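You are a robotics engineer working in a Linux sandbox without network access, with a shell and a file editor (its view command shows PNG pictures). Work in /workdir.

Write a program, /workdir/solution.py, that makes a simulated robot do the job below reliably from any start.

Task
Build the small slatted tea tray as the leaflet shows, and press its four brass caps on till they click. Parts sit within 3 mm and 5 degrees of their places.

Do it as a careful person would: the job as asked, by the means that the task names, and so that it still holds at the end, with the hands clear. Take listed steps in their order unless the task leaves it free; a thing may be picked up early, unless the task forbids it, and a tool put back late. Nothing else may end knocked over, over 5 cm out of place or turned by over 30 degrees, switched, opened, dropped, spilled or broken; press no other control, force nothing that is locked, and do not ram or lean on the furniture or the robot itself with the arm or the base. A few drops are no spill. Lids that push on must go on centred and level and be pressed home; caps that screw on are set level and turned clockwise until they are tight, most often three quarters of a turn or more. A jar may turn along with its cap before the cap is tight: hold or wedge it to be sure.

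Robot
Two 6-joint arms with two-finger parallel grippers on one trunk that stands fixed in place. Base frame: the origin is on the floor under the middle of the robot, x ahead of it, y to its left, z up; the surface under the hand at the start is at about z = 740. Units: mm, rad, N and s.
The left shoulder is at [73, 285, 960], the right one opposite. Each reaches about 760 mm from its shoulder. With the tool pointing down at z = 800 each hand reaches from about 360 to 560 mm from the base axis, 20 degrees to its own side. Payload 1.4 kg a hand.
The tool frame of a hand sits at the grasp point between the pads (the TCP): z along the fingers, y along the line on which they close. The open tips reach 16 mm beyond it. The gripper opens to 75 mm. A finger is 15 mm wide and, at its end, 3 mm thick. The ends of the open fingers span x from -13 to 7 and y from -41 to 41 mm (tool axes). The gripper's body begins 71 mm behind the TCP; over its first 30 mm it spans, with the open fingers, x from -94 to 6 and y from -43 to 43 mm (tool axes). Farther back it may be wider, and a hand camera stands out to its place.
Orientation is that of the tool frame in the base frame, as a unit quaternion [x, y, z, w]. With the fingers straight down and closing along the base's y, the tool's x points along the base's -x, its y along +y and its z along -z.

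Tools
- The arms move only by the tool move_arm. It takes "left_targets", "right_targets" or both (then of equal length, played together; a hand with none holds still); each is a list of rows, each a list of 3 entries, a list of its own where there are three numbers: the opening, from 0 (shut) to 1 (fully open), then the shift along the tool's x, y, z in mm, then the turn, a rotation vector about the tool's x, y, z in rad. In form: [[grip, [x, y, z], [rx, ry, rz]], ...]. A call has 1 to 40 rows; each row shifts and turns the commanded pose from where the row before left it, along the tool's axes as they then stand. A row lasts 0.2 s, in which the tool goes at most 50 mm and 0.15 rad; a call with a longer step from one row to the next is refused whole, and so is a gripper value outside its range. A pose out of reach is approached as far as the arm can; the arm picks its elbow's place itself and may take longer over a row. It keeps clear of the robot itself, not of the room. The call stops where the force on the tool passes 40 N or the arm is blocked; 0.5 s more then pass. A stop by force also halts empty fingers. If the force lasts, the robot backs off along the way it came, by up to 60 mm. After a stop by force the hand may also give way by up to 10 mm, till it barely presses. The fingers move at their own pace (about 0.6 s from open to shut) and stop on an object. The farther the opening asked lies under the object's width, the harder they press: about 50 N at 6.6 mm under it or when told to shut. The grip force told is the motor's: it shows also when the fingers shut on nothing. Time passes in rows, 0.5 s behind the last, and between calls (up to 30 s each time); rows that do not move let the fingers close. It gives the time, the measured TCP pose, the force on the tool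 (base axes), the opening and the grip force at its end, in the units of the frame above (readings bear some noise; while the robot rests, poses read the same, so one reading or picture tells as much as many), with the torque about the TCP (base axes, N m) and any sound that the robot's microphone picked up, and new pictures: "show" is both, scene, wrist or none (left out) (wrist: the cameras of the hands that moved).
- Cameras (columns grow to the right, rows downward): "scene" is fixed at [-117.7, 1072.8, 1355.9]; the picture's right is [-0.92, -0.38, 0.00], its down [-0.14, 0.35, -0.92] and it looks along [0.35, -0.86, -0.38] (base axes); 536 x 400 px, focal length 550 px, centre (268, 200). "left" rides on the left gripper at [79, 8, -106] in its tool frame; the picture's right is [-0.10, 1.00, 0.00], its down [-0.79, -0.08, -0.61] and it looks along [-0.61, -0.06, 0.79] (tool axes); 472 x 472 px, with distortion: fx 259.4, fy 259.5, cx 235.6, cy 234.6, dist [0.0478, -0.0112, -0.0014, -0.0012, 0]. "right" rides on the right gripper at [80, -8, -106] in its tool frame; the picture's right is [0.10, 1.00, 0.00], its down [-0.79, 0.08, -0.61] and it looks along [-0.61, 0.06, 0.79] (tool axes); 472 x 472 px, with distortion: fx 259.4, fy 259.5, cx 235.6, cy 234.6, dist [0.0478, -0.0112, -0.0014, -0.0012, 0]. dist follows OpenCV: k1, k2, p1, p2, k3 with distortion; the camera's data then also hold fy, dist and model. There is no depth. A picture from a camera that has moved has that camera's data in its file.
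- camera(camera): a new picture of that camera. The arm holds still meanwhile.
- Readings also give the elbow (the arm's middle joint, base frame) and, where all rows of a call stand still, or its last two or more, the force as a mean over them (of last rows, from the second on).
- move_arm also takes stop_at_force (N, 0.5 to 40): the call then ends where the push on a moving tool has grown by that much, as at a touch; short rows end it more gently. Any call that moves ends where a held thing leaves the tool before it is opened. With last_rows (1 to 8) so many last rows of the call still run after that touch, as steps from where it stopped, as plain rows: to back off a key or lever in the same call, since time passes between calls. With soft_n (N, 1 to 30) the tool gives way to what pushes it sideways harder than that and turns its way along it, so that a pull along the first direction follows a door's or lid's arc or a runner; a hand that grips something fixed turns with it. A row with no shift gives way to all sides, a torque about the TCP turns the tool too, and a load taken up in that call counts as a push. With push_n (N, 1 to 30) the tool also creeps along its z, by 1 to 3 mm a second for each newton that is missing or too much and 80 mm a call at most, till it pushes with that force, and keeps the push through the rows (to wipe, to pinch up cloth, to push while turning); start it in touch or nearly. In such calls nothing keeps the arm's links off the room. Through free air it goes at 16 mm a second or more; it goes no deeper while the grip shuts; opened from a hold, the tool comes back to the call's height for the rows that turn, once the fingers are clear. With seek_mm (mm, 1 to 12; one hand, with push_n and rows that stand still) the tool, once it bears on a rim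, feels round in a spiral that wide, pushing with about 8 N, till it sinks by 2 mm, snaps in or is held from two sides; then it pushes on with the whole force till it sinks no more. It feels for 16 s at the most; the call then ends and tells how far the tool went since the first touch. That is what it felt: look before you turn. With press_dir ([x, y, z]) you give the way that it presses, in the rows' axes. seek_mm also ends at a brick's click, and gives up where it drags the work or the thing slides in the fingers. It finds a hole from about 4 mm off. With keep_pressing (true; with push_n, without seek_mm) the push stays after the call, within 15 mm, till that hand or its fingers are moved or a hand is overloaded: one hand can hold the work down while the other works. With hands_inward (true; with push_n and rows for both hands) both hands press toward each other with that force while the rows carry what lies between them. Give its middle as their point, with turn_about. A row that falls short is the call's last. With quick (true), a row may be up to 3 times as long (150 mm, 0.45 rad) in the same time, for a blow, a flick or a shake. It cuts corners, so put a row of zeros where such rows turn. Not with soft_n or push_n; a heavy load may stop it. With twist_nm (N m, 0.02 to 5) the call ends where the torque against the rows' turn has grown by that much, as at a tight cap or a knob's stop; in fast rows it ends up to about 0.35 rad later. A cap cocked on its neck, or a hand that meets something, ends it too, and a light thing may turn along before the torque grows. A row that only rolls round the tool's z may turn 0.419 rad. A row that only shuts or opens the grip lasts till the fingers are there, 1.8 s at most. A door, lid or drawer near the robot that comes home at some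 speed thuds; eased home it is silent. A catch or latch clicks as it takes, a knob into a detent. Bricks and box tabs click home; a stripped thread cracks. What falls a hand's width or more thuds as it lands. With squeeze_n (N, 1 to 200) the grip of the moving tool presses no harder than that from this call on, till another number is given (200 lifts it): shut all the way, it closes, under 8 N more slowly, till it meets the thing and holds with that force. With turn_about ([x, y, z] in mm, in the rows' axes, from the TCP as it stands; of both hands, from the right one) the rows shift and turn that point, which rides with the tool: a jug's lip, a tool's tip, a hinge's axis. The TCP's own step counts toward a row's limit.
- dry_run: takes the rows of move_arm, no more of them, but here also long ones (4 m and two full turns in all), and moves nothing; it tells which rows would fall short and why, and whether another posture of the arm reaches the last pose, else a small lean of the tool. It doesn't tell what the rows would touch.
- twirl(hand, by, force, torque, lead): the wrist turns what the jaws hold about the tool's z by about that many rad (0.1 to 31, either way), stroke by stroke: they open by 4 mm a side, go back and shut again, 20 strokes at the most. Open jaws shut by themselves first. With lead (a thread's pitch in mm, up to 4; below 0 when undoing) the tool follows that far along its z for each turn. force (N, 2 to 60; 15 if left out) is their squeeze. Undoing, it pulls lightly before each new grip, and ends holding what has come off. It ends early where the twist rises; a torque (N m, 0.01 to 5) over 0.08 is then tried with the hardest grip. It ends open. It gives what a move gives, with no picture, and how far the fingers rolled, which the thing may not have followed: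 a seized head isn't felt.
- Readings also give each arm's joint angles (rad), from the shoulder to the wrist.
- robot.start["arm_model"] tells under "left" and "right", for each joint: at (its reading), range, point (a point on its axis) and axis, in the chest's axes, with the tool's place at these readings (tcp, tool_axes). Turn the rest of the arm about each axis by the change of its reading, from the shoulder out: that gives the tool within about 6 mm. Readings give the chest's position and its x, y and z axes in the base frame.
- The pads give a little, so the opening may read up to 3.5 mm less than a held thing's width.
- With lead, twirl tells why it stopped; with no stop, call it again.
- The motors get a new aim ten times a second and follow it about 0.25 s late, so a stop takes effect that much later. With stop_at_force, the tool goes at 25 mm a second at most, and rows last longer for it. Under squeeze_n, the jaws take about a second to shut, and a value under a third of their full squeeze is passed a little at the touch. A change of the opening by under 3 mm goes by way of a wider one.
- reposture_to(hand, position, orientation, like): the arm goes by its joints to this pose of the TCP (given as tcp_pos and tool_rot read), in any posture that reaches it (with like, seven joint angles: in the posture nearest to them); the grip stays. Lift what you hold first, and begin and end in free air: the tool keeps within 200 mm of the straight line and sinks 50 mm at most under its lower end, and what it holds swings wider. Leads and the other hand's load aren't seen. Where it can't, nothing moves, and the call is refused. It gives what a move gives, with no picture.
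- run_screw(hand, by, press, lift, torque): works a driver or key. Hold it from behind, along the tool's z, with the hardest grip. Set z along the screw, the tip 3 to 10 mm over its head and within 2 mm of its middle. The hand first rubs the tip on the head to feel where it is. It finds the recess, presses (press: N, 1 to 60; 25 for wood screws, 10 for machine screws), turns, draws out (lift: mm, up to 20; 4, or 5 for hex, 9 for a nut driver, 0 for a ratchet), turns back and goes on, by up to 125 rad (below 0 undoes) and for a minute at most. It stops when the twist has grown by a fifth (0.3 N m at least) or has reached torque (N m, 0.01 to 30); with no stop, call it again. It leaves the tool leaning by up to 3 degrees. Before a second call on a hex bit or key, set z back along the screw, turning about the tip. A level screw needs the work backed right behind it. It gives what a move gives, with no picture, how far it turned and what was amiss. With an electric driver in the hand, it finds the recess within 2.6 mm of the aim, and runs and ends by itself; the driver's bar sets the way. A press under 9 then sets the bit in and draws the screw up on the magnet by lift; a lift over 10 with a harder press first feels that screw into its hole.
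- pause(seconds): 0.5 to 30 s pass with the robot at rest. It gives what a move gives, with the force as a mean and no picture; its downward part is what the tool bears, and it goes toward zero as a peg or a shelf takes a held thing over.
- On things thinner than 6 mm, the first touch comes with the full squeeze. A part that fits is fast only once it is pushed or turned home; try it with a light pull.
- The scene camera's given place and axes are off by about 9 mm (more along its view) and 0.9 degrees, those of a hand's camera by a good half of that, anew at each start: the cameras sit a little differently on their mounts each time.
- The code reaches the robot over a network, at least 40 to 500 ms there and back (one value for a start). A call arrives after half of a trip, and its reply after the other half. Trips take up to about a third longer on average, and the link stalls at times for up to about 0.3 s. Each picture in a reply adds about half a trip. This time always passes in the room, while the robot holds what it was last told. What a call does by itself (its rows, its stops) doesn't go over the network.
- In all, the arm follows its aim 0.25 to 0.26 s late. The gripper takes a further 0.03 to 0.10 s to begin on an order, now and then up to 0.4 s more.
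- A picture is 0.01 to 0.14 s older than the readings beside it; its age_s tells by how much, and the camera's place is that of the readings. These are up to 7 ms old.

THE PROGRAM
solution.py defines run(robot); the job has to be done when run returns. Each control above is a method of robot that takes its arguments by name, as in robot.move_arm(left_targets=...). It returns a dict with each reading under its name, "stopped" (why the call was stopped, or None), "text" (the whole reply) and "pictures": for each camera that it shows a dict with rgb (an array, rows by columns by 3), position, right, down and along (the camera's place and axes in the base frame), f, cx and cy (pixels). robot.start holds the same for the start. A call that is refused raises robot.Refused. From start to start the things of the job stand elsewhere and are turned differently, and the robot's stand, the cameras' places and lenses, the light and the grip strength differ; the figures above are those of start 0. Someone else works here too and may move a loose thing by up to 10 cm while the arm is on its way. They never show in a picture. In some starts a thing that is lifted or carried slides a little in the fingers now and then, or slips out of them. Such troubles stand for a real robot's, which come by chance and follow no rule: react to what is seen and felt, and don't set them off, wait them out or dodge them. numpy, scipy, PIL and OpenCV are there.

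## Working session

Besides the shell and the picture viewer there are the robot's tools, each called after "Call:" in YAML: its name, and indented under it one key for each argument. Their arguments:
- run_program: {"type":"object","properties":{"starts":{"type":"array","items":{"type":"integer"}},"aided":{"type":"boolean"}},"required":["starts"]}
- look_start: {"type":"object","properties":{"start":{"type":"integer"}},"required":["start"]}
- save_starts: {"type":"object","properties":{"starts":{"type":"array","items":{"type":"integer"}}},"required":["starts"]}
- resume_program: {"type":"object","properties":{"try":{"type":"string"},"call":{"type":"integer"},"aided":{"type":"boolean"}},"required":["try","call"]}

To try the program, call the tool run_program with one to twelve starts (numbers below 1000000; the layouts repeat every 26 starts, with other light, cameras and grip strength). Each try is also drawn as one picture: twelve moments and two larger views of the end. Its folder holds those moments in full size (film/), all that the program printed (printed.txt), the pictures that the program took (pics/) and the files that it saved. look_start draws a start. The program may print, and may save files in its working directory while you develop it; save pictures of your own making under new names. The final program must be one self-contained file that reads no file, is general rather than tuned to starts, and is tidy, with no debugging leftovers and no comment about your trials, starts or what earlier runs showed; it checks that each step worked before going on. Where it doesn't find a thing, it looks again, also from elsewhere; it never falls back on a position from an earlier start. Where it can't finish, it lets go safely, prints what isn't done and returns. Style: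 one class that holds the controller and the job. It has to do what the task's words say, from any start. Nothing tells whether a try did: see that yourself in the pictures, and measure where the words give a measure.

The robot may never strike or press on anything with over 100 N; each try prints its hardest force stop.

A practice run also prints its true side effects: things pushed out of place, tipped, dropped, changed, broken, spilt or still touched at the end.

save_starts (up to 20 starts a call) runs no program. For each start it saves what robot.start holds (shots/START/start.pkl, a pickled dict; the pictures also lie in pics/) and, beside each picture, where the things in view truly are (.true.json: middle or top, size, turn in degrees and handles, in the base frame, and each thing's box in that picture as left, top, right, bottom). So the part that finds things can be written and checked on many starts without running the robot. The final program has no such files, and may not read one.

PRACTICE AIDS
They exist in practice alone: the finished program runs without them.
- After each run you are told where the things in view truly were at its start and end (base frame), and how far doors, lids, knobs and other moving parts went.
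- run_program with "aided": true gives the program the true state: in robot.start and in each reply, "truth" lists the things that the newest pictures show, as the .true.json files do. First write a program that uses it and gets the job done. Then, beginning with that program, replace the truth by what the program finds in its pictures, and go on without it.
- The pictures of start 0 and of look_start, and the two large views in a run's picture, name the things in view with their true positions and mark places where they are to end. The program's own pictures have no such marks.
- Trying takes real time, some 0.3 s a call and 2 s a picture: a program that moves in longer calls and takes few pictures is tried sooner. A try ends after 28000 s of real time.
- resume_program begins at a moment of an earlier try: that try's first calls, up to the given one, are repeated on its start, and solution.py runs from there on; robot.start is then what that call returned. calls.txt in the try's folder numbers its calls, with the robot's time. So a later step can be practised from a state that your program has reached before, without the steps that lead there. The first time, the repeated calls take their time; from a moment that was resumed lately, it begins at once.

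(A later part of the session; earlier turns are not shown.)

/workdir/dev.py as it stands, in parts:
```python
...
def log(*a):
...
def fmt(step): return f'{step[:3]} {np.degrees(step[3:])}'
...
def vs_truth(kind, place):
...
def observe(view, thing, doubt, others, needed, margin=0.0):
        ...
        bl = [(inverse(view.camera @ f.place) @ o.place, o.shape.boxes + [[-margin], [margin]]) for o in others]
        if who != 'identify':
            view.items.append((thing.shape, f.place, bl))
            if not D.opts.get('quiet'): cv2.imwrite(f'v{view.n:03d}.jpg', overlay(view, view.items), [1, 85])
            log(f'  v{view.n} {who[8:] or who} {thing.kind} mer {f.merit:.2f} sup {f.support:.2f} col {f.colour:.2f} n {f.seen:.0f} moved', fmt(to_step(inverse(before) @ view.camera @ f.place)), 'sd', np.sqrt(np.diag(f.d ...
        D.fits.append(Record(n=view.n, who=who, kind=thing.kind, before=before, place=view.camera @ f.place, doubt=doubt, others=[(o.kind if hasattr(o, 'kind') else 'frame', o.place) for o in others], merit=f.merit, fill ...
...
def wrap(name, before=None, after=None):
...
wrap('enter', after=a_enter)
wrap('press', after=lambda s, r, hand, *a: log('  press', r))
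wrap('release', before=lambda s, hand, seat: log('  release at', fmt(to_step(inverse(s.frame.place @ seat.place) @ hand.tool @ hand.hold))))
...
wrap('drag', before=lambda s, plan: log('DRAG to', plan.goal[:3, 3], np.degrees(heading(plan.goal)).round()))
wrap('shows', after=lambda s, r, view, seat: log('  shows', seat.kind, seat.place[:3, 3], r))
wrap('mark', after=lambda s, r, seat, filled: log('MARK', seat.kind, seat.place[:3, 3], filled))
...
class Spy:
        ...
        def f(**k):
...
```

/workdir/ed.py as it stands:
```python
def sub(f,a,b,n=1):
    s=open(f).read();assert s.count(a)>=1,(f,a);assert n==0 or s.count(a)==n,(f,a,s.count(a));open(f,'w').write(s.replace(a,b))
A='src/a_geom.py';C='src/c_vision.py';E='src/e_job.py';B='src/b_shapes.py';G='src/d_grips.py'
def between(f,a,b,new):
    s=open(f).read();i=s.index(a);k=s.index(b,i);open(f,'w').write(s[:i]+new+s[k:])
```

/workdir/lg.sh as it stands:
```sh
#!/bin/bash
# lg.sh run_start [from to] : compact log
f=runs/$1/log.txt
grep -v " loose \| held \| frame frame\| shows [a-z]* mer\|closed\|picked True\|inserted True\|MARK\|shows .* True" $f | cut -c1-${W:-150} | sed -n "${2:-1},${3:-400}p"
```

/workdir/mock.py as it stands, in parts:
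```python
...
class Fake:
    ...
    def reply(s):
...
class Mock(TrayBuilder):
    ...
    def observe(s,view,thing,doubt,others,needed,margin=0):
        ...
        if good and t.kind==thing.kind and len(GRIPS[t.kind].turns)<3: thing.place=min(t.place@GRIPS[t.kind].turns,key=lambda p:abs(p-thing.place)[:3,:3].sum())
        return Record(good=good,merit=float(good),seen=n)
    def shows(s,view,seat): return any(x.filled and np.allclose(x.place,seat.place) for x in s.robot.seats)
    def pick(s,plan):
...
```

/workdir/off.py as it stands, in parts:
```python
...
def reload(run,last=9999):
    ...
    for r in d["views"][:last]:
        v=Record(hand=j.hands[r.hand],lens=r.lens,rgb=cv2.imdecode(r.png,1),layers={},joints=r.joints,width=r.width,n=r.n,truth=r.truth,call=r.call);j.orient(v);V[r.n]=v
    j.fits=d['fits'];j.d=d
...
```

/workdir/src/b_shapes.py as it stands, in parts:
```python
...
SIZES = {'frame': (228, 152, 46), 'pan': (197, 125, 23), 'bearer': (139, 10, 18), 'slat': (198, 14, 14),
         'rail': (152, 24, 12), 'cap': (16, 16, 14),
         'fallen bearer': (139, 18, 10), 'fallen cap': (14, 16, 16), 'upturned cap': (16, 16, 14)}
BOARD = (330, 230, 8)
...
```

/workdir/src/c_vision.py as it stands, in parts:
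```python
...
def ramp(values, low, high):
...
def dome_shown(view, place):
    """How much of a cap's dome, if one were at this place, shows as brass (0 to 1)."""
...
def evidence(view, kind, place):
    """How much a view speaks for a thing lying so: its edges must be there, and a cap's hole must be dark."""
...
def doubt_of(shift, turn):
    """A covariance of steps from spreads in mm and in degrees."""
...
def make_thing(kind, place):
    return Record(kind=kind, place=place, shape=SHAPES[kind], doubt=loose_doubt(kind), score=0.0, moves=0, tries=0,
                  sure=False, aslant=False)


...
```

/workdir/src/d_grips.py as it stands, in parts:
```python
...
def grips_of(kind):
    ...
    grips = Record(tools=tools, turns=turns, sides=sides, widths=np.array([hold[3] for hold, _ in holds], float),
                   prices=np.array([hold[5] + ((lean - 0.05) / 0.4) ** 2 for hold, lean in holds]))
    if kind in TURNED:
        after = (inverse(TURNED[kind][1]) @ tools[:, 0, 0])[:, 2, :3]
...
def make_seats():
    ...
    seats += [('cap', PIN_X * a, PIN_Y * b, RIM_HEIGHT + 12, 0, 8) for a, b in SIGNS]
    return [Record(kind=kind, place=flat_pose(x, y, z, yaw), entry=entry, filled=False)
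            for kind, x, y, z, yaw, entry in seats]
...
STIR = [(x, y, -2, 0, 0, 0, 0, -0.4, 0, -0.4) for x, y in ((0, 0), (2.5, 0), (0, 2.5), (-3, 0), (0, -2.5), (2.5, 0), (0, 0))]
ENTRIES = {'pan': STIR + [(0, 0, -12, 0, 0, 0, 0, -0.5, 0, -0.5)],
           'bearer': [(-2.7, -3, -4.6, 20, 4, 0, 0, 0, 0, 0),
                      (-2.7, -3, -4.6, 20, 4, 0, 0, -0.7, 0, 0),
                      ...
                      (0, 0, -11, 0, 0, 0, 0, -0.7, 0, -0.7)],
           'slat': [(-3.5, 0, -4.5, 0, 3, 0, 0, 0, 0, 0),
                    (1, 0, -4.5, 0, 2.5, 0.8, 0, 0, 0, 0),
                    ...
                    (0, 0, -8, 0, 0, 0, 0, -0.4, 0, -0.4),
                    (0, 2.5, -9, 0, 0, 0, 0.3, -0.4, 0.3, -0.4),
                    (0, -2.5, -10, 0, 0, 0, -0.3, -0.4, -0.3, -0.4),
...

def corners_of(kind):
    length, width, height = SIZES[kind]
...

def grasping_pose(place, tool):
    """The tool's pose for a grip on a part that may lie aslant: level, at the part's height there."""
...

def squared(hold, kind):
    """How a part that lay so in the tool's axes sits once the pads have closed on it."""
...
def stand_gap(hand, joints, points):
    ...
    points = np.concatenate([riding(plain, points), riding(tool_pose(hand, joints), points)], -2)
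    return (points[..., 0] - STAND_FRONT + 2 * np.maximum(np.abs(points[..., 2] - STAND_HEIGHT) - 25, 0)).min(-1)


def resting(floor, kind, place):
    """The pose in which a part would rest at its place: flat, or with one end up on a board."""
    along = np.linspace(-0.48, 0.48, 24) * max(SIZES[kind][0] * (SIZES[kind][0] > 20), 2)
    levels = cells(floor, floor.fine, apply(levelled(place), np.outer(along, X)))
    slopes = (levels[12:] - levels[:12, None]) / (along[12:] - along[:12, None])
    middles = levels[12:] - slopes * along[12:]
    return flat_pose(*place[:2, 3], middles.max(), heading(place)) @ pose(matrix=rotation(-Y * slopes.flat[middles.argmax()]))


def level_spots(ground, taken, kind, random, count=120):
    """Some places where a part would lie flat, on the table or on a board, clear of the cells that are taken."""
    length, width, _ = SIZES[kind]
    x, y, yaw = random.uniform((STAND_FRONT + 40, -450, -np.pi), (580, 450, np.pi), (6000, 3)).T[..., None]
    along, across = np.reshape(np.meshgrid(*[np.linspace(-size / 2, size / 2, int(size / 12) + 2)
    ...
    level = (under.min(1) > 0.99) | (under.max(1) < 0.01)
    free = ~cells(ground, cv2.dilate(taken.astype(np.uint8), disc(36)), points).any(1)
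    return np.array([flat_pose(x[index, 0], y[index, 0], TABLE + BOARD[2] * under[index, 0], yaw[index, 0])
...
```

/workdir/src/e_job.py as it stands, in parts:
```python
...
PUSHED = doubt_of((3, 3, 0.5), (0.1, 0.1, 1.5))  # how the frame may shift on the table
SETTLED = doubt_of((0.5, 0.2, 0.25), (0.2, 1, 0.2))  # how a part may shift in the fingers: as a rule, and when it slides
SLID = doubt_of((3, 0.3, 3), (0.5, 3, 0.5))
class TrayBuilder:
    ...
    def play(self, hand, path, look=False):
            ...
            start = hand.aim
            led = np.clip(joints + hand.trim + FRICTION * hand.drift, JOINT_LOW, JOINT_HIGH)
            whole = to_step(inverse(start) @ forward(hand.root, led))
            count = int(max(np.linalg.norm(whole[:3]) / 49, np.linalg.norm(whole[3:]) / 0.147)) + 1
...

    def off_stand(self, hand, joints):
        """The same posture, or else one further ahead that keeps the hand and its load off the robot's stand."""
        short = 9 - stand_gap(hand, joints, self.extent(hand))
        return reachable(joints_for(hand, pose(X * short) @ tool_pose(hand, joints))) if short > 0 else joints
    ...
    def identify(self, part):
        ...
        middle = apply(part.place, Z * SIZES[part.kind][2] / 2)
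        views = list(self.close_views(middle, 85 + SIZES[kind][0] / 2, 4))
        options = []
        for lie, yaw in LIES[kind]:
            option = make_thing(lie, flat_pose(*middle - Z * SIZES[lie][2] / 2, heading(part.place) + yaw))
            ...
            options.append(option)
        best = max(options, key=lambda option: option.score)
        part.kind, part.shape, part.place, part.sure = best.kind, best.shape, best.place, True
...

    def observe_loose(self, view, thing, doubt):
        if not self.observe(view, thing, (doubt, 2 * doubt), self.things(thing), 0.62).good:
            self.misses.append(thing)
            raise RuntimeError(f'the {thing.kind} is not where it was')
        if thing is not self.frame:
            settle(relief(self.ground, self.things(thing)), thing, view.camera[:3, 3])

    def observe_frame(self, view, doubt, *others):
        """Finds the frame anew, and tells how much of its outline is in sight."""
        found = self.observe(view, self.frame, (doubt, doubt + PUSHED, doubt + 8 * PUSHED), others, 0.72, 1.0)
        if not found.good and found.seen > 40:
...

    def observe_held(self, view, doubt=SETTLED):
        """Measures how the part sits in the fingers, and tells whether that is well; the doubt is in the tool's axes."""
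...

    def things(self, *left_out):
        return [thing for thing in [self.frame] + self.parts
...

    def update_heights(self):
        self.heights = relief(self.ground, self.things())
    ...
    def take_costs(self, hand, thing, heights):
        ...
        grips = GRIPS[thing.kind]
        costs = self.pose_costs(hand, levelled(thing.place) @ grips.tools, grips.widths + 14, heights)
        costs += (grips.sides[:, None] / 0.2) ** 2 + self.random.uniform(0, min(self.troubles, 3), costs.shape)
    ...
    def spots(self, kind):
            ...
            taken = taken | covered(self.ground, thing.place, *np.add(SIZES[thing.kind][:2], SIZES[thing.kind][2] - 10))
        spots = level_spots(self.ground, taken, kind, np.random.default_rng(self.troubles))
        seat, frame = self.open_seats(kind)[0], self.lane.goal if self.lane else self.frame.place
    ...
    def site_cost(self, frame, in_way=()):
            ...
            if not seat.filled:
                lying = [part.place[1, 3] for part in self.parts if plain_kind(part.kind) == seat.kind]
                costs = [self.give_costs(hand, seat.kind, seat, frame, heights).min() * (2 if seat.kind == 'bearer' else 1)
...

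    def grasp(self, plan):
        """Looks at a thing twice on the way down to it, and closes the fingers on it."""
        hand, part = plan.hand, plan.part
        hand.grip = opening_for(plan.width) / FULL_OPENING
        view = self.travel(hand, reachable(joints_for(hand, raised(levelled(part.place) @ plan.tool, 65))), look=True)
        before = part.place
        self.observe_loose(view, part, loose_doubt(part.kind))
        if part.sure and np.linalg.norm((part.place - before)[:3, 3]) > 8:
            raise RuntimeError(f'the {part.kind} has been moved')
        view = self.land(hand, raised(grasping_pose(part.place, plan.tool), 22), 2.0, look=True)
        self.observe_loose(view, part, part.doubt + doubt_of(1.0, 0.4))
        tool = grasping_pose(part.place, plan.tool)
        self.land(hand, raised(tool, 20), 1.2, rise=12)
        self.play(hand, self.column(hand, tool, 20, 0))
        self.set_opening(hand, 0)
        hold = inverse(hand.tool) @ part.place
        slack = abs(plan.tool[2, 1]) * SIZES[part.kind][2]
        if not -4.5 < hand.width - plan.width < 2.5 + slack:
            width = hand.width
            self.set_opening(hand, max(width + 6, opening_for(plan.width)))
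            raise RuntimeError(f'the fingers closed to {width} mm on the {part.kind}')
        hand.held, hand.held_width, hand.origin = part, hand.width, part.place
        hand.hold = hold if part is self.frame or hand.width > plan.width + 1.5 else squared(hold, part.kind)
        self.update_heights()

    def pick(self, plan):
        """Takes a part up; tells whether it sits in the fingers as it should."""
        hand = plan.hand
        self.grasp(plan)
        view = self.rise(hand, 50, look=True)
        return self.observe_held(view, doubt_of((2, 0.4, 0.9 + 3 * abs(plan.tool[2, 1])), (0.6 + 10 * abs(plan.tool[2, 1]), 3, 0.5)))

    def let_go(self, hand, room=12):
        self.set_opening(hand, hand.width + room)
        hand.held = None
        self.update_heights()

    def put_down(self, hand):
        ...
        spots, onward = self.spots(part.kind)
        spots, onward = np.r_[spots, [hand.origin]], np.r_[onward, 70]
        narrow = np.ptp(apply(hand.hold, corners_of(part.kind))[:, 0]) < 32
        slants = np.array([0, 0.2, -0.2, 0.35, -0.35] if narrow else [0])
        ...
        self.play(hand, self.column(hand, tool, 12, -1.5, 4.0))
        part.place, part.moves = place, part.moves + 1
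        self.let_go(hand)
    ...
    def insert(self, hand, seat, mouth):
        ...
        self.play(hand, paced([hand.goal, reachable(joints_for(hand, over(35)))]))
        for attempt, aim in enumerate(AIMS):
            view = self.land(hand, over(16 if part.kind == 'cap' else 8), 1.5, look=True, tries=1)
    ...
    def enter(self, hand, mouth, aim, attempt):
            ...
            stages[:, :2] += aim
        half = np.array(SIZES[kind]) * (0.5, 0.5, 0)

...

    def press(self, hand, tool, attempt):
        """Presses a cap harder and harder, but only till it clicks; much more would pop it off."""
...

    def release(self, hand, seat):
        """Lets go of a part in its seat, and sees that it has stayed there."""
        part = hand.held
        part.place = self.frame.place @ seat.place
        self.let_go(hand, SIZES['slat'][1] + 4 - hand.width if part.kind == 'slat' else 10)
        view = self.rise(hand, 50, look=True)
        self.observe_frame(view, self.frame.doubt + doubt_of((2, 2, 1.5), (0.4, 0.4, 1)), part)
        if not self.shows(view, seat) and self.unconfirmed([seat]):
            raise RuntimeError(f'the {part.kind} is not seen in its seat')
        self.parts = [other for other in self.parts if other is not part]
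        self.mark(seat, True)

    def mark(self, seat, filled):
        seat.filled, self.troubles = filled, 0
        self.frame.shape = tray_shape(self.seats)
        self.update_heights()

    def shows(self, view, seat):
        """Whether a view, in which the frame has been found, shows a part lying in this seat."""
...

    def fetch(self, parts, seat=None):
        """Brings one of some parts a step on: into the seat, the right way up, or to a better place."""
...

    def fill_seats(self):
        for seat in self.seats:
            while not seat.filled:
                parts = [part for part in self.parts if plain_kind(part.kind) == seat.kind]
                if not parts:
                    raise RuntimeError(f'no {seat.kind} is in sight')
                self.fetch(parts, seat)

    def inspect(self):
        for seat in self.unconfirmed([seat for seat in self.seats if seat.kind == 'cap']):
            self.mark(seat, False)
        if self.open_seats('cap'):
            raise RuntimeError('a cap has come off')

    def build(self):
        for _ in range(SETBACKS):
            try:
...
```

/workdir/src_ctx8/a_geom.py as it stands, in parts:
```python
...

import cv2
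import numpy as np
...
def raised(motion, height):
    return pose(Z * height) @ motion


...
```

```bash
cd /workdir; cat > e1.py <<'EOF'
from ed import *
# ---- geometry
sub(A,'''    return pose(Z * height) @ motion
''','''    return motion + np.multiply.outer(height, pose(Z) - pose())
''')
# ---- grips
between(G,'def grasping_pose','def squared','''def grasping_pose(place, tools):
    """The tool's poses for grips on a part that may lie aslant: level, at the part's height there."""
    return raised(levelled(place) @ tools, tools[..., :2, 3] @ place[2, :2])


''')
sub(G,'''                   prices=np.array([hold[5] + ((lean - 0.05) / 0.4) ** 2 for hold, lean in holds]))
''','''                   prices=np.array([hold[5] + ((lean - 0.05) / 0.4) ** 2 + 3 * max(lean, 0) * (kind == 'cap')
                                    for hold, lean in holds]))
''')
sub(G,'''entry=entry, filled=False)''','''entry=entry, filled=False, tries=0)''')
between(G,'ENTRIES = {',"           'bearer': [(-2.7",'''ENTRIES = {'pan': [(-6, -6, -6, 7, 9, 0, 0, 0, 0, 0),
                   (2, -6, -6, 7, 8, 0.7, 0, 0, 0, 0),
                   (2, -5, -6, 7, 0, 0.7, 0, 0, 0, 0),
                   (0, 2, -6, 6, 0, 0, 0.5, 0, 0.5, 0),
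                   (0, 2, -7, 0, 0, 0, 0.5, -0.3, 0.5, -0.3),
                   (-2, 0, -10, 0, 0, 0, 0, -0.5, 0, -0.5),
                   (0, 0, -14, 0, 0, 0, 0, -0.5, 0, -0.5)],
''')
between(G,"           'slat': [(-3.5","                    (0, 2.5, -9",'''           'slat': [(-8, 0, -9, 0, 10, 0, 0, 0, 0, 0),
                    (2, 0, -9, 0, 9, 0.7, 0, 0, 0, 0),
                    (3, 0, -8, 0, 3, 0.7, 0, -0.2, 0, 0),
                    (2, 0, -8, 0, -1, 0.7, 0, -0.2, 0, -0.3),
                    (0, 0, -8.5, 0, 0, 0, 0, -0.4, 0, -0.4),
''')
between(G,'AIMS = ','def corners_of','''
# After a miss, the aim is shifted in turn by these steps (along, across, up), as far as suits the part.
AIMS = np.array([(3.5, 0, -1.5), (-3.5, 0, 1.5), (0, 3, 0), (0, -3, 0), (6, 0, -2.5), (-6, 0, 2.5),
                 (3, 3, 0), (-3, -3, 0), (3, -3, 0), (-3, 3, 0)])
AIM_SHARES = {'pan': (0.5, 0.5, 1), 'bearer': (0.3, 0.3, 1), 'slat': (0, 0.7, 1), 'rail': (1, 0.7, 0), 'cap': (1, 1, 0)}


def perches(seat):
    """The ways in which a part that was let go at its seat may lie: in it, with one end up, or with both."""
    return [seat.place @ pose(Z * (near + far) / 2, rotation(Y * (near - far) / SIZES[seat.kind][0]))
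            for near, far in min(seat.entry, 24) * np.array([(0, 0), (1, 0), (0, 1), (0.7, 0.7)])]


''')
sub(G,'''    return (points[..., 0] - STAND_FRONT + 2 * np.maximum(np.abs(points[..., 2] - STAND_HEIGHT) - 25, 0)).min(-1)
''','''    x, y, z = np.moveaxis(points, -1, 0)
    front = STAND_FRONT + 14 * ramp(np.abs(np.abs(y) - 300), 90, 50)
    return (x - front + 2 * np.maximum(np.abs(z - STAND_HEIGHT) - 25, 0)).min(-1)
''')
sub(G,'def resting(floor, kind, place):','def resting(ground, kind, place):')
sub(G,'''    levels = cells(floor, floor.fine, apply(levelled(place), np.outer(along, X)))
    slopes = (levels[12:] - levels[:12, None]) / (along[12:] - along[:12, None])
    middles = levels[12:] - slopes * along[12:]
    return flat_pose(*place[:2, 3], middles.max(), heading(place)) @ pose(matrix=rotation(-Y * slopes.flat[middles.argmax()]))
''','''    levels = TABLE + BOARD[2] * cells(ground, ground.boards, apply(levelled(place), np.outer(along, X)))
    grades = (levels[12:] - levels[:12, None]) / (along[12:] - along[:12, None])
    middles = levels[12:] - grades * along[12:]
    tilt = rotation(-Y * grades.flat[middles.argmax()])
    return flat_pose(*place[:2, 3], middles.max(), heading(place)) @ pose(matrix=tilt)
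''')
sub(G,'def level_spots(ground, taken, kind, random, count=120):','def level_spots(ground, taken, kind, room, random, count=120):')
sub(G,'(580, 450, np.pi), (6000, 3))','(580, 450, np.pi), (20000, 3))')
sub(G,'disc(36)), points)','disc(2 * room)), points)')
sub(C,', score=0.0, moves=0, tries=0,\n                  sure=False',', score=0.0, moves=0,\n                  sure=False')
# ---- job
sub(E,"SETTLED = doubt_of((0.5, 0.2, 0.25), (0.2, 1, 0.2))","SETTLED = doubt_of((0.4, 0.2, 0.25), (0.2, 0.15, 0.2))")
sub(E,'''            led = np.clip(joints + hand.trim + FRICTION * hand.drift, JOINT_LOW, JOINT_HIGH)
''','''            led = self.off_stand(hand, np.clip(joints + hand.trim + FRICTION * hand.drift, JOINT_LOW, JOINT_HIGH), 5)
''')
sub(E,'def off_stand(self, hand, joints):','def off_stand(self, hand, joints, margin=9):')
sub(E,'short = 9 - stand_gap','short = margin - stand_gap')
between(E,'        options = []\n        for lie, yaw in LIES','        best = max(options','''        options = [make_thing(lie, flat_pose(*middle - Z * SIZES[lie][2] / 2, heading(part.place) + yaw))
                   for lie, yaw in LIES[kind]]
        for view in self.close_views(middle, 85 + SIZES[kind][0] / 2, 4):
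            for option in options:
                doubt = option.doubt + doubt_of(1.5, 0.4)
                found = self.observe(view, option, (doubt, 2 * doubt), others, 0.6)
                option.score += evidence(view, option.kind, found.place)
''')
sub(E,'''        views = list(self.close_views(middle, 85 + SIZES[kind][0] / 2, 4))
''','')
between(E,'    def observe_loose','    def observe_frame','''    def observe_loose(self, view, thing, doubt):
        """Finds a thing that should lie on the ground. It may have been shifted, or may lie aslant on something."""
        shifted = doubt + doubt_of((min(SIZES[thing.kind][0] / 8, 18) + 3, 6, 0), (0, 0, 4))
        found = self.observe(view, thing, (doubt, shifted, shifted + ASLANT), self.things(thing), 0.62)
        if not found.good:
            self.misses.append(thing)
            raise RuntimeError(f'the {thing.kind} is not where it was')
        thing.aslant = thing.aslant or found.surprise == 2

''')
sub(E,'SETTLED = doubt_of','ASLANT = doubt_of((0, 0, 7), (4, 4, 0))\nSETTLED = doubt_of')
between(E,'    def observe_held','    def things(','''    def observe_held(self, view):
        """Measures how the part sits in the fingers, and tells whether that is well and it has not slid."""
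        hand, part, before = view.hand, view.hand.held, view.hand.hold
        self.check_grip(hand)
        part.place = hand.tool @ before
        shares, needed = ((0, 0.3), 0.45) if plain_kind(part.kind) == 'cap' else ((0, 1, 5), 0.5)
        found = self.observe(view, part, [carried(hand.doubt + share * SLID, inverse(before)) for share in shares], [], needed)
        hand.hold, hand.doubt = inverse(hand.tool) @ part.place, SETTLED
        slide = to_step(hand.hold @ inverse(before))
        steady = (np.linalg.norm(slide[:3]) < 3.5 and abs(slide[4]) < 0.07) or part.moves > 2
        tips = apply(inverse(hand.hold), hand_points(hand.width)[0])[:, 2].min()
        return found.good and steady and (2.2 if part.kind == 'cap' else -0.5) < tips < SIZES[part.kind][2] - 3

    @staticmethod
    def check_grip(hand):
        if hand.width < hand.held_width / 2:
            raise RuntimeError(f'the {hand.held.kind} has left the fingers')

''')
sub(E,'''    def update_heights(self):''','''    def loose_parts(self, kind):
        return [part for part in self.parts if plain_kind(part.kind) == kind]

    def update_heights(self):''')
sub(E,'self.pose_costs(hand, levelled(thing.place) @ grips.tools, grips.widths + 14, heights)','self.pose_costs(hand, grasping_pose(thing.place, grips.tools), grips.widths + 14, heights)')
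sub(E,'spots = level_spots(self.ground, taken, kind, np.random','spots = level_spots(self.ground, taken, kind, 18 - 3 * min(self.troubles, 3), np.random')
sub(E,"lying = [part.place[1, 3] for part in self.parts if plain_kind(part.kind) == seat.kind]","lying = [part.place[1, 3] for part in self.loose_parts(seat.kind)]")
between(E,'    def grasp(self','    def let_go','''    def grasp(self, plan):
        """Looks at a thing twice on the way down to it, and closes the fingers on it."""
        hand, part, side = plan.hand, plan.part, abs(plan.tool[2, 1])
        hand.grip = opening_for(plan.width) / FULL_OPENING
        if not part.aslant:
            part.place = resting(self.ground, part.kind, part.place)
        view = self.travel(hand, reachable(joints_for(hand, raised(grasping_pose(part.place, plan.tool), 65))), look=True)
        before = part.place[:3, 3]
        self.observe_loose(view, part, loose_doubt(part.kind))
        if part.sure and np.linalg.norm(np.cross(part.place[:3, 3] - before, unit(before - view.camera[:3, 3]))) > 8:
            raise RuntimeError(f'the {part.kind} has been moved')
        view = self.land(hand, raised(grasping_pose(part.place, plan.tool), 22), 2.0, look=True)
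        self.observe_loose(view, part, part.doubt + doubt_of(0.3, 0.1))
        tool = grasping_pose(part.place, plan.tool)
        self.land(hand, raised(tool, 20), 1.2, rise=12)
        self.play(hand, self.column(hand, tool, 20, 0))
        self.set_opening(hand, 0)
        if not -4.5 < hand.width - plan.width < 2.5 + side * SIZES[part.kind][2]:
            width = hand.width
            self.set_opening(hand, max(width + 6, opening_for(plan.width)))
            raise RuntimeError(f'the fingers closed to {width} mm on the {part.kind}')
        hold, unguided = inverse(hand.tool) @ part.place, np.array([1, 0, 1, 0, 1, 0])
        hand.held, hand.held_width, hand.origin = part, hand.width, part.place
        hand.hold = hold if part is self.frame or hand.width > plan.width + 1.5 else squared(hold, part.kind)
        hand.doubt = (carried(part.doubt, hold) * np.outer(unguided, unguided)
                      + doubt_of((0.5 + 2 * side, 0.4, 0.4 + 3 * side), (0.6 + 10 * side, 0.2 + 2 * side, 0.5)))
        self.update_heights()

    def pick(self, plan):
        """Takes a part up; tells whether it sits in the fingers as it should."""
        hand, part = plan.hand, plan.part
        self.grasp(plan)
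        well = self.observe_held(self.rise(hand, 50, look=True))
        return well and abs(hand.hold[1, 2]) < 0.1 and not part.aslant

''')
sub(E,'part.place, part.moves = place, part.moves + 1','part.place, part.moves, part.aslant = place, part.moves + 1, False')
sub(E,'''        spots, onward = np.r_[spots, [hand.origin]], np.r_[onward, 70]
''','''        if not part.aslant:
            spots, onward = np.r_[spots, [hand.origin]], np.r_[onward, 70]
''')
between(E,'        for attempt, aim in enumerate(AIMS):','        half = np.array(SIZES[kind])','''        for attempt in range(5):
            view = self.land(hand, over(16 if part.kind == 'cap' else 8), 1.5, look=True, tries=1)
            self.check_grip(hand)
            if part.kind != 'cap' and not self.observe_held(view):
                return False
            doubt = doubt_of((2, 2, 0.5), (0.1, 0.1, 1)) if attempt else doubt_of(1.0, 0.3)
            self.observe_frame(view, self.frame.doubt + doubt, part)
            if self.try_seat(hand, seat, self.frame.place @ mouth, attempt):
                self.release(hand, seat)
                return True
        return False

    def try_seat(self, hand, seat, mouth, attempt):
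        """One try at bringing the held part home; if it fails, the part is lifted out again."""
        kind, self.clicked = seat.kind, False
        seat.tries += attempt > 0
        aim = AIMS[(seat.tries - 1) % len(AIMS)] * AIM_SHARES[kind] * (attempt > 0)
        shift, depth = self.enter(hand, mouth, aim, seat.tries)
        tool = mouth @ pose((*shift, -seat.entry)) @ inverse(hand.hold)
        if kind == 'cap' and self.press(hand, tool, seat.tries):
            return True
        if kind != 'cap' and depth > ENTERED[kind]:
            self.lower(hand, tool, seat.entry - depth)
            depth = self.sunk(hand, mouth)[1]
            if depth > seat.entry - 5:
                return True
        self.play(hand, self.column(hand, tool, seat.entry - depth, seat.entry + 12, 12.0))
        return False

    def enter(self, hand, mouth, aim, attempt):
        """Feels the held part into the mouth of its seat."""
        kind = hand.held.kind
        stages = np.array(ENTRIES[kind], float)
        stages[:, :3] += aim
''')
sub(E,'''    def press(self, hand, tool, attempt):''','''    def lower(self, hand, tool, height):
        """Lowers a part that has entered its seat, circling a little so that it does not jam."""
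        shifts = [(1.5 * np.cos(1.2 * number), 1.5 * np.sin(1.2 * number), max(height - 2.5 * number, -1))
                  for number in range(max(int(height / 2.5), 0) + 5)]
        self.play(hand, [self.loaded(hand, pose(shift) @ tool, [(PAD, -2 * Z)]) for shift in shifts]
                  + [joints_for(hand, raised(tool, -1))] * 2)

    def press(self, hand, tool, attempt):''')
between(E,'    def release(self','    def mark(','''    def release(self, hand, seat):
        """Lets go of a part in its seat, and sees that it has stayed there."""
        part = hand.held
        part.place = self.frame.place @ seat.place
        self.let_go(hand, SIZES['slat'][1] + 4 - hand.width if part.kind == 'slat' else 10)
        view = self.rise(hand, 50, look=True)
        self.observe_frame(view, self.frame.doubt + doubt_of((2, 2, 1.5), (0.4, 0.4, 1)), part)
        self.parts = [other for other in self.parts if other is not part]
        if not self.review(seat, view):
            raise RuntimeError(f'the {part.kind} is not seen at its seat')

''')
between(E,'    def shows(self','    def fetch(','''    def seat_views(self, seat, count):
        """Views of a seat from several sides, each with its camera's place corrected by where it shows the frame."""
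        self.frame.place = levelled(self.frame.place)
        for view in self.close_views(apply(self.frame.place, seat.place[:3, 3] * (0.6, 0.6, 1)), 150, count):
            frame = Record(**vars(self.frame))
            if self.observe(view, frame, [doubt_of((4, 4, 2), (0.4, 0.4, 1.5))] * 2, [], 0.7).good:
                view.camera = self.frame.place @ inverse(frame.place) @ view.camera
                yield view

    def review(self, seat, *views):
        """Tells whether a part is seen at a seat. If it lies well the seat counts as filled; if not, the part as loose."""
        if seat.kind == 'cap':
            shown = (dome_shown(view, self.frame.place @ seat.place) for view in chain(views, self.seat_views(seat, 4)))
            self.mark(seat, any(share > 0.45 for share in shown))
            return seat.filled
        views = list(self.seat_views(seat, 4))
        options = [make_thing(seat.kind, self.frame.place @ place) for place in perches(seat)]
        for option in options:
            option.doubt = SEATED if option is options[0] else PERCHED
        for view in views:
            for option in options:
                option.score += self.observe(view, option, [option.doubt + doubt_of(0.4, 0.1)], [self.frame], 0.6).merit / len(views)
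        best = max(options, key=lambda option: option.score + 0.04 * (option is options[0]))
        corners = corners_of(seat.kind)
        strayed = np.linalg.norm(apply(inverse(self.frame.place @ seat.place) @ best.place, corners) - corners, axis=1).max()
        if best.score > 0.7 and strayed < 4.5:
            self.mark(seat, True)
        elif best.score > 0.7:
            best.aslant = best.sure = True
            self.parts.append(best)
            self.update_heights()
        return best.score > 0.7

''')
sub(E,'ASLANT = doubt_of','SEATED = doubt_of((0.6, 0.5, 0.5), (0.7, 0.2, 0.3))  # how a part may lie in its seat, and on top of it\nPERCHED = doubt_of((3, 2.5, 2.5), (3, 1.5, 1.5))\nASLANT = doubt_of')
sub(E,'''        seat.filled, self.troubles = filled, 0
''','''        self.troubles *= seat.filled or not filled
        seat.filled = filled
''')
between(E,'    def fill_seats','    def build(','''    def fill_seats(self):
        for seat in self.seats:
            if self.troubles and not seat.filled and len(self.loose_parts(seat.kind)) < len(self.open_seats(seat.kind)):
                self.review(seat)
            while not seat.filled:
                parts = self.loose_parts(seat.kind)
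                if not parts:
                    raise RuntimeError(f'no {seat.kind} is in sight')
                aslant = [part for part in parts if part.aslant]
                self.fetch(aslant or parts, None if aslant else seat)

    def inspect(self):
        if not all([self.review(seat) for seat in self.seats if seat.kind == 'cap']):
            raise RuntimeError('a cap has come off')

''')
sub(A,'import cv2','from itertools import chain\n\nimport cv2')
EOF
head -8 src/a_geom.py; python3 e1.py && head -12 src/a_geom.py
```

```text
"""Builds the slatted tea tray: pan, bearers, slats, end rails and caps go into or onto the frame."""
from types import SimpleNamespace as Record

import cv2
import numpy as np

# ---------------------------------------------------------------- rigid motions (mm, rad)

"""Builds the slatted tea tray: pan, bearers, slats, end rails and caps go into or onto the frame."""
from types import SimpleNamespace as Record

from itertools import chain

import cv2
import numpy as np

# ---------------------------------------------------------------- rigid motions (mm, rad)

X, Y, Z = np.eye(3)
DOWN = np.diag([-1.0, 1.0, -1.0])
```

```bash
cd /workdir; cat > e2.py <<'EOF'
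from ed import *
sub(A,'''from types import SimpleNamespace as Record

from itertools import chain

''','''from itertools import chain
from types import SimpleNamespace as Record

''')
sub(E,'''        self.troubles *= seat.filled or not filled
''','''        if filled and not seat.filled:
            self.troubles = 0
''')
sub(E,'''        if not part.aslant:
            part.place = resting''','''        if part is not self.frame and not part.aslant:
            part.place = resting''')
d='dev.py'
sub(d," col {f.colour:.2f} n {f.seen:.0f} moved'"," s{f.surprise} n {f.seen:.0f} moved'")
sub(d,"np.sqrt(np.diag(f.doubt))[:3], vs_truth(thing.kind, view.camera @ f.place)","np.sqrt(np.diag(thing.doubt))[:3], vs_truth(thing.kind, thing.place)")
sub(d,"fmt(to_step(inverse(before) @ view.camera @ f.place))","fmt(to_step(inverse(before) @ thing.place))")
sub(d,"{who[8:] or who}","{who[8:] if who.startswith('observe') else who}")
sub(d,"        if who != 'identify':\n            view.items.append((thing.shape, f.place, bl))\n","        if who != 'identify':\n            if who != 'review' or not any(i[0] is thing.shape for i in view.items): view.items.append((thing.shape, f.place, bl))\n")
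sub(d,"wrap('shows', after=lambda s, r, view, seat: log('  shows', seat.kind, seat.place[:3, 3], r))","wrap('review', after=lambda s, r, seat, *v: log('  REVIEW', seat.kind, seat.place[:3, 3], r, seat.filled))")
sub(d,"wrap('press',","wrap('lower', after=lambda s, r, hand, tool, h: log('  lowered', (hand.tool[:3, 3] - tool[:3, 3]), 'F', np.round(s.reply[hand.name + '_contact_force'])))\nwrap('press',")
m='mock.py'
sub(m,"return Record(good=good,merit=float(good),seen=n)","return Record(good=good,merit=float(good),seen=n,surprise=0)")
sub(m,"    def shows(s,view,seat): return any(x.filled and np.allclose(x.place,seat.place) for x in s.robot.seats)","    def review(s,seat,*v):\n        n=len(list(s.seat_views(seat,4)))\n        if n<4: s.robot.ev.append('NOSEATVIEW')\n        s.mark(seat,any(x.filled and np.allclose(x.place,seat.place) for x in s.robot.seats));return seat.filled")
sub('off.py',"layers={},","")
sub('t11.py',"layers={},","")
sub('lg.sh',r'| shows [a-z]* mer\|','| review [a-z]* mer\\| seat_views \\|')
EOF
python3 e2.py; ./mk.sh; python3 mock.py 4 9
```

```text
2127 solution.py
4 1105s 381c 26cpu (13, 'pR') cL> DRAGR[382,13]3 pR BLIND:frame0@114 BLIND:frame23@114 BLIND:frame2@77 bL bL sL sL sL sL sL sL rR rR cL cR cL cR |
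9 1008s 354c 16cpu (17, 'pR') pR bL bL sR sL sL sL sL sL rR rR cR cR cR cR |
```

Call:
run_program:
  starts: [3,5]
  aided: true

```text
start 3: the program ran to its end; ended at 1384 s after 483 calls; force stops 0; side effects: none; picture: runs/029_start3/film.png
truly, at the start (base frame, mm): tea tray frame middle [492.0, -131.0, 773.0], turned -94.0 degrees; small drip pan middle [545.0, -399.0, 759.0], turned -91.0 degrees; tray slat middle [315.0, 120.0, 755.0], turned -90.0 degrees; tray slat middle [358.0, 120.0, 755.0], turned -90.0 degrees; tray slat middle [401.0, 120.0, 755.0], turned -90.0 degrees; tray slat middle [444.0, 120.0, 755.0], turned -90.0 degrees; tray slat middle [269.0, 174.0, 747.0], turned -90.0 degrees; tray slat middle [530.0, 120.0, 755.0], turned -90.0 degrees; notched bearer middle [573.0, 120.0, 757.0], turned -90.0 degrees; end rail middle [438.0, -397.0, 754.0], turned -91.0 degrees; notched bearer middle [719.0, 136.0, 749.0], turned 33.0 degrees; end rail middle [386.0, -374.0, 754.0], turned -94.0 degrees; brass cap middle [333.0, -286.0, 755.0], turned 71.0 degrees; brass cap middle [320.0, -76.0, 747.0], turned 135.0 degrees; brass cap middle [332.0, -509.0, 755.0], turned -75.0 degrees; brass cap middle [438.0, -576.0, 747.0], turned -57.0 degrees
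truly, at the end (base frame, mm): tea tray frame middle [495.0, -132.0, 773.0], turned -94.0 degrees; small drip pan middle [494.0, -133.0, 759.0], turned -93.0 degrees; tray slat middle [548.0, -134.0, 779.0], turned -93.0 degrees; tray slat middle [527.0, -133.0, 779.0], turned -94.0 degrees; tray slat middle [506.0, -132.0, 779.0], turned -93.0 degrees; end rail middle [501.0, -25.0, 792.0], turned -3.0 degrees; notched bearer middle [491.0, -191.0, 772.0], turned 176.0 degrees; end rail middle [488.0, -238.0, 792.0], turned 177.0 degrees; brass cap middle [553.0, -28.0, 805.0], turned -172.0 degrees; brass cap middle [540.0, -242.0, 805.0], turned 11.0 degrees; brass cap middle [436.0, -235.0, 805.0], turned -169.0 degrees; brass cap middle [449.0, -21.0, 805.0], turned 45.0 degrees; checked towel middle [394.0, 500.0, 762.0], its own corners [[302.0, 599.0, 771.0], [302.0, 393.0, 774.0], [489.0, 406.0, 746.0], [500.0, 617.0, 746.0]], 36% lying open; pan board middle [465.0, -398.0, 744.0], turned -91.0 degrees; bamboo washing basket middle [500.0, 500.0, 777.0], turned -90.0 degrees; red t-shirt middle [599.0, 508.0, 783.0], its own corners (two of the hem, then the upper outer ends) [[518.0, 519.0, 747.0], [607.0, 534.0, 746.0], [618.0, 407.0, 746.0], [545.0, 583.0, 747.0]], the middle of its top edge [687.0, 447.0, 747.0], 16% lying open
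The tray is built.
filled pbbssssssrrcccc 1383.6 483 {'pan': 2, 'bearer': 2, 'slat': 7, 'rail': 2, 'cap': 6}

start 5: the program ran to its end; ended at 1576 s after 539 calls; force stops 0; side effects: tt slat on the floor; picture: runs/029_start5/film.png
truly, at the start (base frame, mm): tea tray frame middle [392.0, 1.0, 773.0], turned 176.0 degrees; small drip pan middle [484.0, -387.0, 759.0], turned 61.0 degrees; tray slat middle [215.0, 220.0, 755.0], turned -90.0 degrees; tray slat middle [258.0, 220.0, 755.0], turned -90.0 degrees; tray slat middle [331.0, 250.0, 755.0], turned 87.0 degrees; tray slat middle [387.0, 220.0, 755.0], turned -90.0 degrees; tray slat middle [438.0, 292.0, 755.0], turned -87.0 degrees; notched bearer middle [479.0, 228.0, 757.0], turned 92.0 degrees; end rail middle [239.0, -509.0, 746.0], turned 160.0 degrees; notched bearer middle [525.0, 292.0, 757.0], turned -73.0 degrees; end rail middle [227.0, -370.0, 754.0], turned 179.0 degrees; brass cap middle [358.0, -212.0, 755.0], turned 55.0 degrees; brass cap middle [437.0, -110.0, 747.0], turned 77.0 degrees; brass cap middle [449.0, -170.0, 747.0], turned 115.0 degrees; brass cap middle [211.0, -143.0, 747.0], turned -108.0 degrees; slat board middle [365.0, 220.0, 744.0], turned -90.0 degrees
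truly, at the end (base frame, mm): tea tray frame middle [391.0, 3.0, 773.0], turned 176.0 degrees; small drip pan middle [393.0, 2.0, 759.0], turned -4.0 degrees; tray slat middle [392.0, 13.0, 779.0], turned 176.0 degrees; tray slat middle [389.0, -29.0, 779.0], turned 177.0 degrees; tray slat middle [394.0, 34.0, 779.0], turned 176.0 degrees; tray slat middle [395.0, 55.0, 779.0], turned -3.0 degrees; tray slat middle [389.0, -50.0, 779.0], turned 177.0 degrees; notched bearer middle [452.0, -1.0, 772.0], turned -94.0 degrees; end rail middle [285.0, 10.0, 792.0], turned -93.0 degrees; end rail middle [335.0, -121.0, 746.0], turned -176.0 degrees; brass cap middle [358.0, -212.0, 755.0], turned 55.0 degrees; brass cap middle [437.0, -110.0, 747.0], turned 77.0 degrees; brass cap middle [449.0, -170.0, 747.0], turned 115.0 degrees; brass cap middle [211.0, -143.0, 747.0], turned -108.0 degrees; pan board middle [360.0, -310.0, 744.0], turned -90.0 degrees; bamboo washing basket middle [400.0, 600.0, 777.0], turned -90.0 degrees
Setback: the pan is not seen at its seat
Setback: the fingers closed to 0.0 mm on the slat
Setback: the slat has been moved
Setback: the rail is not seen at its seat
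Setback: the right arm stopped: stopped in row 11 (right hand): the held thing left the tool; the commanded pose is now the measured one
Not done. Still to be set in: rail, rail, cap, cap, cap, cap
filled pbbssssss------ 1575.8 539 {'pan': 1, 'bearer': 2, 'slat': 5, 'rail': 12}
```

```bash
cd /workdir; W=150 ./lg.sh 029_start5 | head -120
```

```text
[50 152s] STOCK pan[486, -392, 743]:0.83 slat[257, 222, 746]:1.07 slat[330, 252, 746]:1.06 rail[240, -514, 742]:1.04 rail[229, -375, 743]:1.04 slat[17
[50 152s] frame [391.6   2.6 740.2] 176.5
[50 152s] GRASP pan right cost 0.0 direct True at [ 486.1 -392.1  742.9] tool [ 0.   0.  22.3] lean 0.0 side 0.0
[59 186s] INSERT pan [0.  0.  7.5] q [0.66, 1.01, 1.02, 1.16, 0.0, -0.75]
[66 204s]   enter pan #0 shift [ 0.8 -2.5] depth 18.5 F [ 3.  3. -1.]
[67 208s]   lowered [0.8 0.7 1.2] F [ 2.  1. -2.]
[67 208s]   release at [-1.5  1.6  1.2] [ -1.6 -14.7 179.1]
[73 226s]   REVIEW pan [0.  0.  7.5] False False
[73 226s] PRINT Setback: the pan is not seen at its seat
[73 226s]    at release:1887 < insert:1804 < fetch:1939 < fill_seats:1963 < build:1975
[74 229s] LOOK ROUND
[93 298s] STOCK slat[257, 221, 746]:1.07 slat[330, 252, 745]:1.07 rail[240, -514, 742]:1.05 slat[169, 245, 739]:0.98 slat[386, 222, 747]:0.98 slat[439
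[93 298s] frame [392.    2.6 739.7] 176.4
[97 327s]   REVIEW pan [0.  0.  7.5] True True
[101 346s] IDENTIFY bearer [524.5 295.5 749.1] 107.0 | err [-0.5  3.4  1.1]
[101 346s] GRASP bearer left cost 0.0 direct True at [524.5 295.5 749.1] tool [ 0.   0.  19.3] lean 0.0 side 0.0
[111 368s] INSERT bearer [60.  0. 23.] q [-0.91, 0.74, 1.51, 0.85, -0.02, -0.71]
[117 386s]   enter bearer #0 shift [ 0.7 -0.7] depth 12.8 F [-4.  4. -0.]
[118 388s]   lowered [-0.  -0.6  0.9] F [ 0. -1. -1.]
[118 388s]   release at [-0.   0.7  0.9] [-10.9 -25.7 177.7]
[124 409s]   REVIEW bearer [60.  0. 23.] True True
[128 431s] IDENTIFY bearer [478.4 231.3 748.4] 92.0 | err [-0.7  3.2  0.4]
[128 431s] GRASP bearer left cost 0.1 direct True at [478.4 231.3 748.4] tool [-0.9  0.  19.7] lean -6.0 side 0.0
[137 446s] INSERT bearer [-60.   0.  23.] q [-0.71, 1.04, 0.94, 1.05, -0.1, -0.91]
[143 468s]   enter bearer #0 shift [-1.8  1.1] depth 9.5 F [-5.  3. -2.]
[144 471s]   lowered [-0.3  0.2  1.5] F [-1.  0. -2.]
[144 471s]   release at [-2.1  0.7  1.5] [-0.1  0.3  0.1]
[150 492s]   REVIEW bearer [-60.   0.  23.] True True
[150 492s] GRASP slat left cost 0.0 direct True at [385.6 222.2 747.5] tool [25.  -0.  21.3] lean 0.0 side 0.0
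[159 512s] INSERT slat [  0.  -52.5  32. ] q [-0.61, 0.72, 1.51, 0.86, -0.01, 0.56]
[167 533s]   enter slat #0 shift [1.  1.1] depth 15.4 F [-3.  2.  2.]
[168 535s]   lowered [ 0.1  0.1 -0.4] F [ 0. -1. -2.]
[168 535s]   release at [ 0.9  0.9 -0.4] [-0.1  0.  -0. ]
[174 556s]   REVIEW slat [  0.  -52.5  32. ] True True
[174 556s] GRASP slat left cost 0.0 direct True at [439.1 294.9 747.7] tool [-25.    0.   21.3] lean 0.0 side 0.0
[182 571s] INSERT slat [ 0.  52.5 32. ] q [-0.8, 0.97, 1.06, 1.06, -0.01, 0.75]
[188 589s]   enter slat #0 shift [0.8 0.5] depth 14.4 F [-2.  2.  4.]
[189 591s]   lowered [-0.6 -0.5  2. ] F [ 2. -2. -0.]
[189 591s]   release at [-0.3  0.1  2.1] [   6.9   20.  -178.6]
[195 614s]   REVIEW slat [ 0.  52.5 32. ] True True
[195 614s] GRASP slat left cost 0.5 direct True at [329.5 251.9 745.4] tool [25.  -1.4 21.1] lean 0.0 side -8.0
[203 632s] INSERT slat [  0.  -31.5  32. ] q [-0.66, 0.76, 1.45, 0.88, -0.01, 0.6]
[211 653s]   enter slat #0 shift [0.  2.9] depth 13.3 F [-0.  1.  1.]
[212 655s]   lowered [0.3 1.1 0.7] F [-2.  1. -1.]
[212 655s]   release at [-0.2  1.7  0.7] [-0.2  0.   0. ]
[218 678s]   REVIEW slat [  0.  -31.5  32. ] True True
[218 678s] GRASP slat right cost 0.6 direct True at [256.7 221.3 746.2] tool [-27.8   0.   22.1] lean -18.0 side 0.0
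[227 701s] INSERT slat [ 0.  31.5 32. ] q [0.73, 0.61, 1.7, 0.65, -0.2, -0.81]
[233 719s]   enter slat #0 shift [-0.9  0.6] depth 13.2 F [-1. -2.  2.]
[234 721s]   lowered [1.6 0.5 2.1] F [-1. -1. -2.]
[234 721s]   release at [-0.9 -1.2  2.3] [  4.3 -29.8 177.3]
[240 742s]   REVIEW slat [ 0.  31.5 32. ] True True
[240 742s] GRASP slat right cost 3.2 direct True at [214.4 223.3 746. ] tool [-28.7  -1.5  21.9] lean -24.0 side 8.0
[249 760s]   picked False tips 4.1
[249 760s] PUT DOWN slat
[255 772s] GRASP slat left cost 0.0 direct True at [372.1 141.6 748.4] tool [-25.    0.   21.3] lean 0.0 side 0.0
[263 792s] INSERT slat [  0.  -10.5  32. ] q [-0.7, 0.8, 1.37, 0.92, -0.01, 0.64]
[271 812s]   enter slat #0 shift [1.  1.1] depth 16.2 F [-0. -1.  3.]
[272 814s]   lowered [ 0.  -0.6 -0.4] F [ 3. -2. -2.]
[272 814s]   release at [-1.1 -0.6 -0.4] [   3.8   11.7 -179.4]
[278 838s]   REVIEW slat [  0.  -10.5  32. ] True True
[278 838s] GRASP slat right cost 11.8 direct True at [169.4 245.2 739.2] tool [-43.7  -7.   22.2] lean -20.0 side 32.0
[291 868s] TEXT heard: thud, thud
[292 870s]    at grasp:1684 < pick:1695 < fetch:1935 < fill_seats:1963 < build:1975
[293 872s] LOOK ROUND
[312 940s] STOCK rail[239, -513, 742]:1.06 cap[360, -213, 743]:0.94 cap[451, -171, 739]:0.91 rail[229, -374, 743]:0.90 cap[439, -109, 742]:0.84 cap[20
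[312 940s] frame [391.5   3.7 740.2] 176.5
[316 968s]   REVIEW slat [ 0.  10.5 32. ] True False
[316 968s] GRASP slat left cost 4.1 direct False at [391.2 -11.6 774.1] tool [25.  -1.4 21.1] lean 0.0 side -8.0
[317 974s] PRINT Setback: the slat has been moved
[317 974s]    at grasp:1674 < pick:1695 < fetch:1935 < fill_seats:1963 < build:1975
[318 976s] LOOK ROUND
[337 1043s] STOCK rail[239, -513, 743]:1.04 cap[452, -171, 739]:0.94 cap[360, -213, 744]:0.93 rail[229, -374, 743]:0.90 cap[439, -109, 742]:0.82 cap[2
[337 1043s] frame [391.7   4.2 740.1] 176.5
[341 1069s]   REVIEW slat [ 0.  10.5 32. ] True True
[341 1069s] GRASP rail right cost 2.9 direct True at [ 239.4 -512.8  742.6] tool [-21.9  -1.4  17.2] lean 12.0 side -8.0
[349 1088s] INSERT rail [107.   0.  46.] q [1.04, 1.0, 1.01, 1.36, -0.09, 0.43]
[357 1110s]   enter rail #0 shift [-3.6 -0.5] depth 4.7 F [ 0. -2.  4.]
[363 1124s]   enter rail #1 shift [ 3.3 -1.1] depth 2.7 F [-2. -2.  5.]
[368 1136s]   enter rail #2 shift [-3.3 -0.9] depth 4.8 F [-1. -3.  3.]
[373 1148s]   enter rail #3 shift [-0.5  0.3] depth 2.9 F [-0. -1.  7.]
[379 1162s]   enter rail #4 shift [-3.7 -2.3] depth 2.4 F [ 0. -2.  6.]
[380 1164s]   inserted False
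[380 1164s] PUT DOWN rail
[385 1174s] GRASP rail right cost 0.1 direct True at [ 323.6 -125.1  739.7] tool [ 0.   0.  17.3] lean 0.0 side 0.0
[393 1187s] INSERT rail [107.   0.  46.] q [0.96, 0.7, 1.49, 1.0, 0.05, 0.53]
[400 1206s]   enter rail #4 shift [-1.9 -1. ] depth 13.4 F [0. 0. 2.]
[401 1209s]   lowered [ 0.  -0.1  0.7] F [ 2.  2. -1.]
[401 1209s]   release at [-1.7 -0.9  0.7] [ 0.  -0.3 -0.3]
[407 1232s]   REVIEW rail [107.   0.  46.] True False
[407 1232s] GRASP rail left cost 3.7 direct False at [281.   12.5 788.3] tool [ 0.   0.  17.3] lean 0.0 side 0.0
[415 1256s]   picked False tips 1.5
[415 1256s] PUT DOWN rail
[420 1267s] GRASP rail left cost 0.2 direct True at [309.9 166.2 748.2] tool [ 0.   0.  17.3] lean 0.0 side 0.0
[428 1279s] INSERT rail [107.   0.  46.] q [-1.0, 0.58, 1.69, 0.81, 0.0, -0.61]
[436 1301s]   enter rail #4 shift [-0.2 -0.9] depth 12.8 F [-1.  0.  0.]
[437 1303s]   lowered [-0.4 -0.4  0.3] F [ 0. -0. -2.]
[437 1303s]   release at [ 0.2 -1.3  0.3] [-0.1  0.1 -0.2]
[443 1323s]   REVIEW rail [107.   0.  46.] False False
[443 1323s] PRINT Setback: the rail is not seen at its seat
[443 1323s]    at release:1887 < insert:1804 < fetch:1939 < fill_seats:1963 < build:1975
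[444 1327s] LOOK ROUND
[463 1394s] STOCK cap[360, -213, 743]:0.91 rail[229, -375, 743]:0.89 cap[450, -169, 740]:0.87 cap[439, -109, 742]:0.76 cap[209, -146, 741]:0.68
[463 1394s] frame [395.1   5.3 737.6] 177.2
[467 1421s]   REVIEW rail [107.   0.  46.] False False
[467 1421s] GRASP rail right cost 5.0 direct False at [ 228.5 -374.6  742.6] tool [23.7  0.  16.8] lean 24.0 side 0.0
[475 1440s] PUT DOWN rail
[480 1449s] GRASP rail right cost 0.9 direct True at [ 325.  -344.4  749.6] tool [ 0.   1.6 18.5] lean 0.0 side -8.0
[487 1460s] INSERT rail [107.   0.  46.] q [0.97, 0.72, 1.47, 0.99, 0.02, 0.53]
[495 1482s]   enter rail #4 shift [ 0.3 -0.6] depth 2.9 F [3. 3. 9.]
[501 1496s]   enter rail #5 shift [ 6.4 -0.3] depth 3.0 F [1. 2. 9.]
[508 1512s]   enter rail #6 shift [-5.  -1.1] depth 2.9 F [2. 0. 9.]
[513 1524s]   enter rail #7 shift [4.6 0.4] depth 2.7 F [1. 2. 9.]
[520 1540s]   enter rail #8 shift [-1.4 -4.8] depth 2.7 F [3. 4. 8.]
[521 1541s]   inserted False
[521 1541s] PUT DOWN rail
[526 1552s] GRASP rail right cost 0.2 direct True at [ 324.3 -250.8  747.8] tool [ 0.   0.  17.3] lean 0.0 side 0.0
[534 1565s] INSERT rail [107.   0.  46.] q [0.97, 0.71, 1.47, 0.99, 0.0, 0.52]
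[535 1568s] REGAIN
[537 1569s] call reposture_to time_s: 1569.7 | left_tcp_pos: [236.6, 449.9, 949.0] | left_tool_rot: [-0.344, 0.939, 0.002, -0.009] | lef
```

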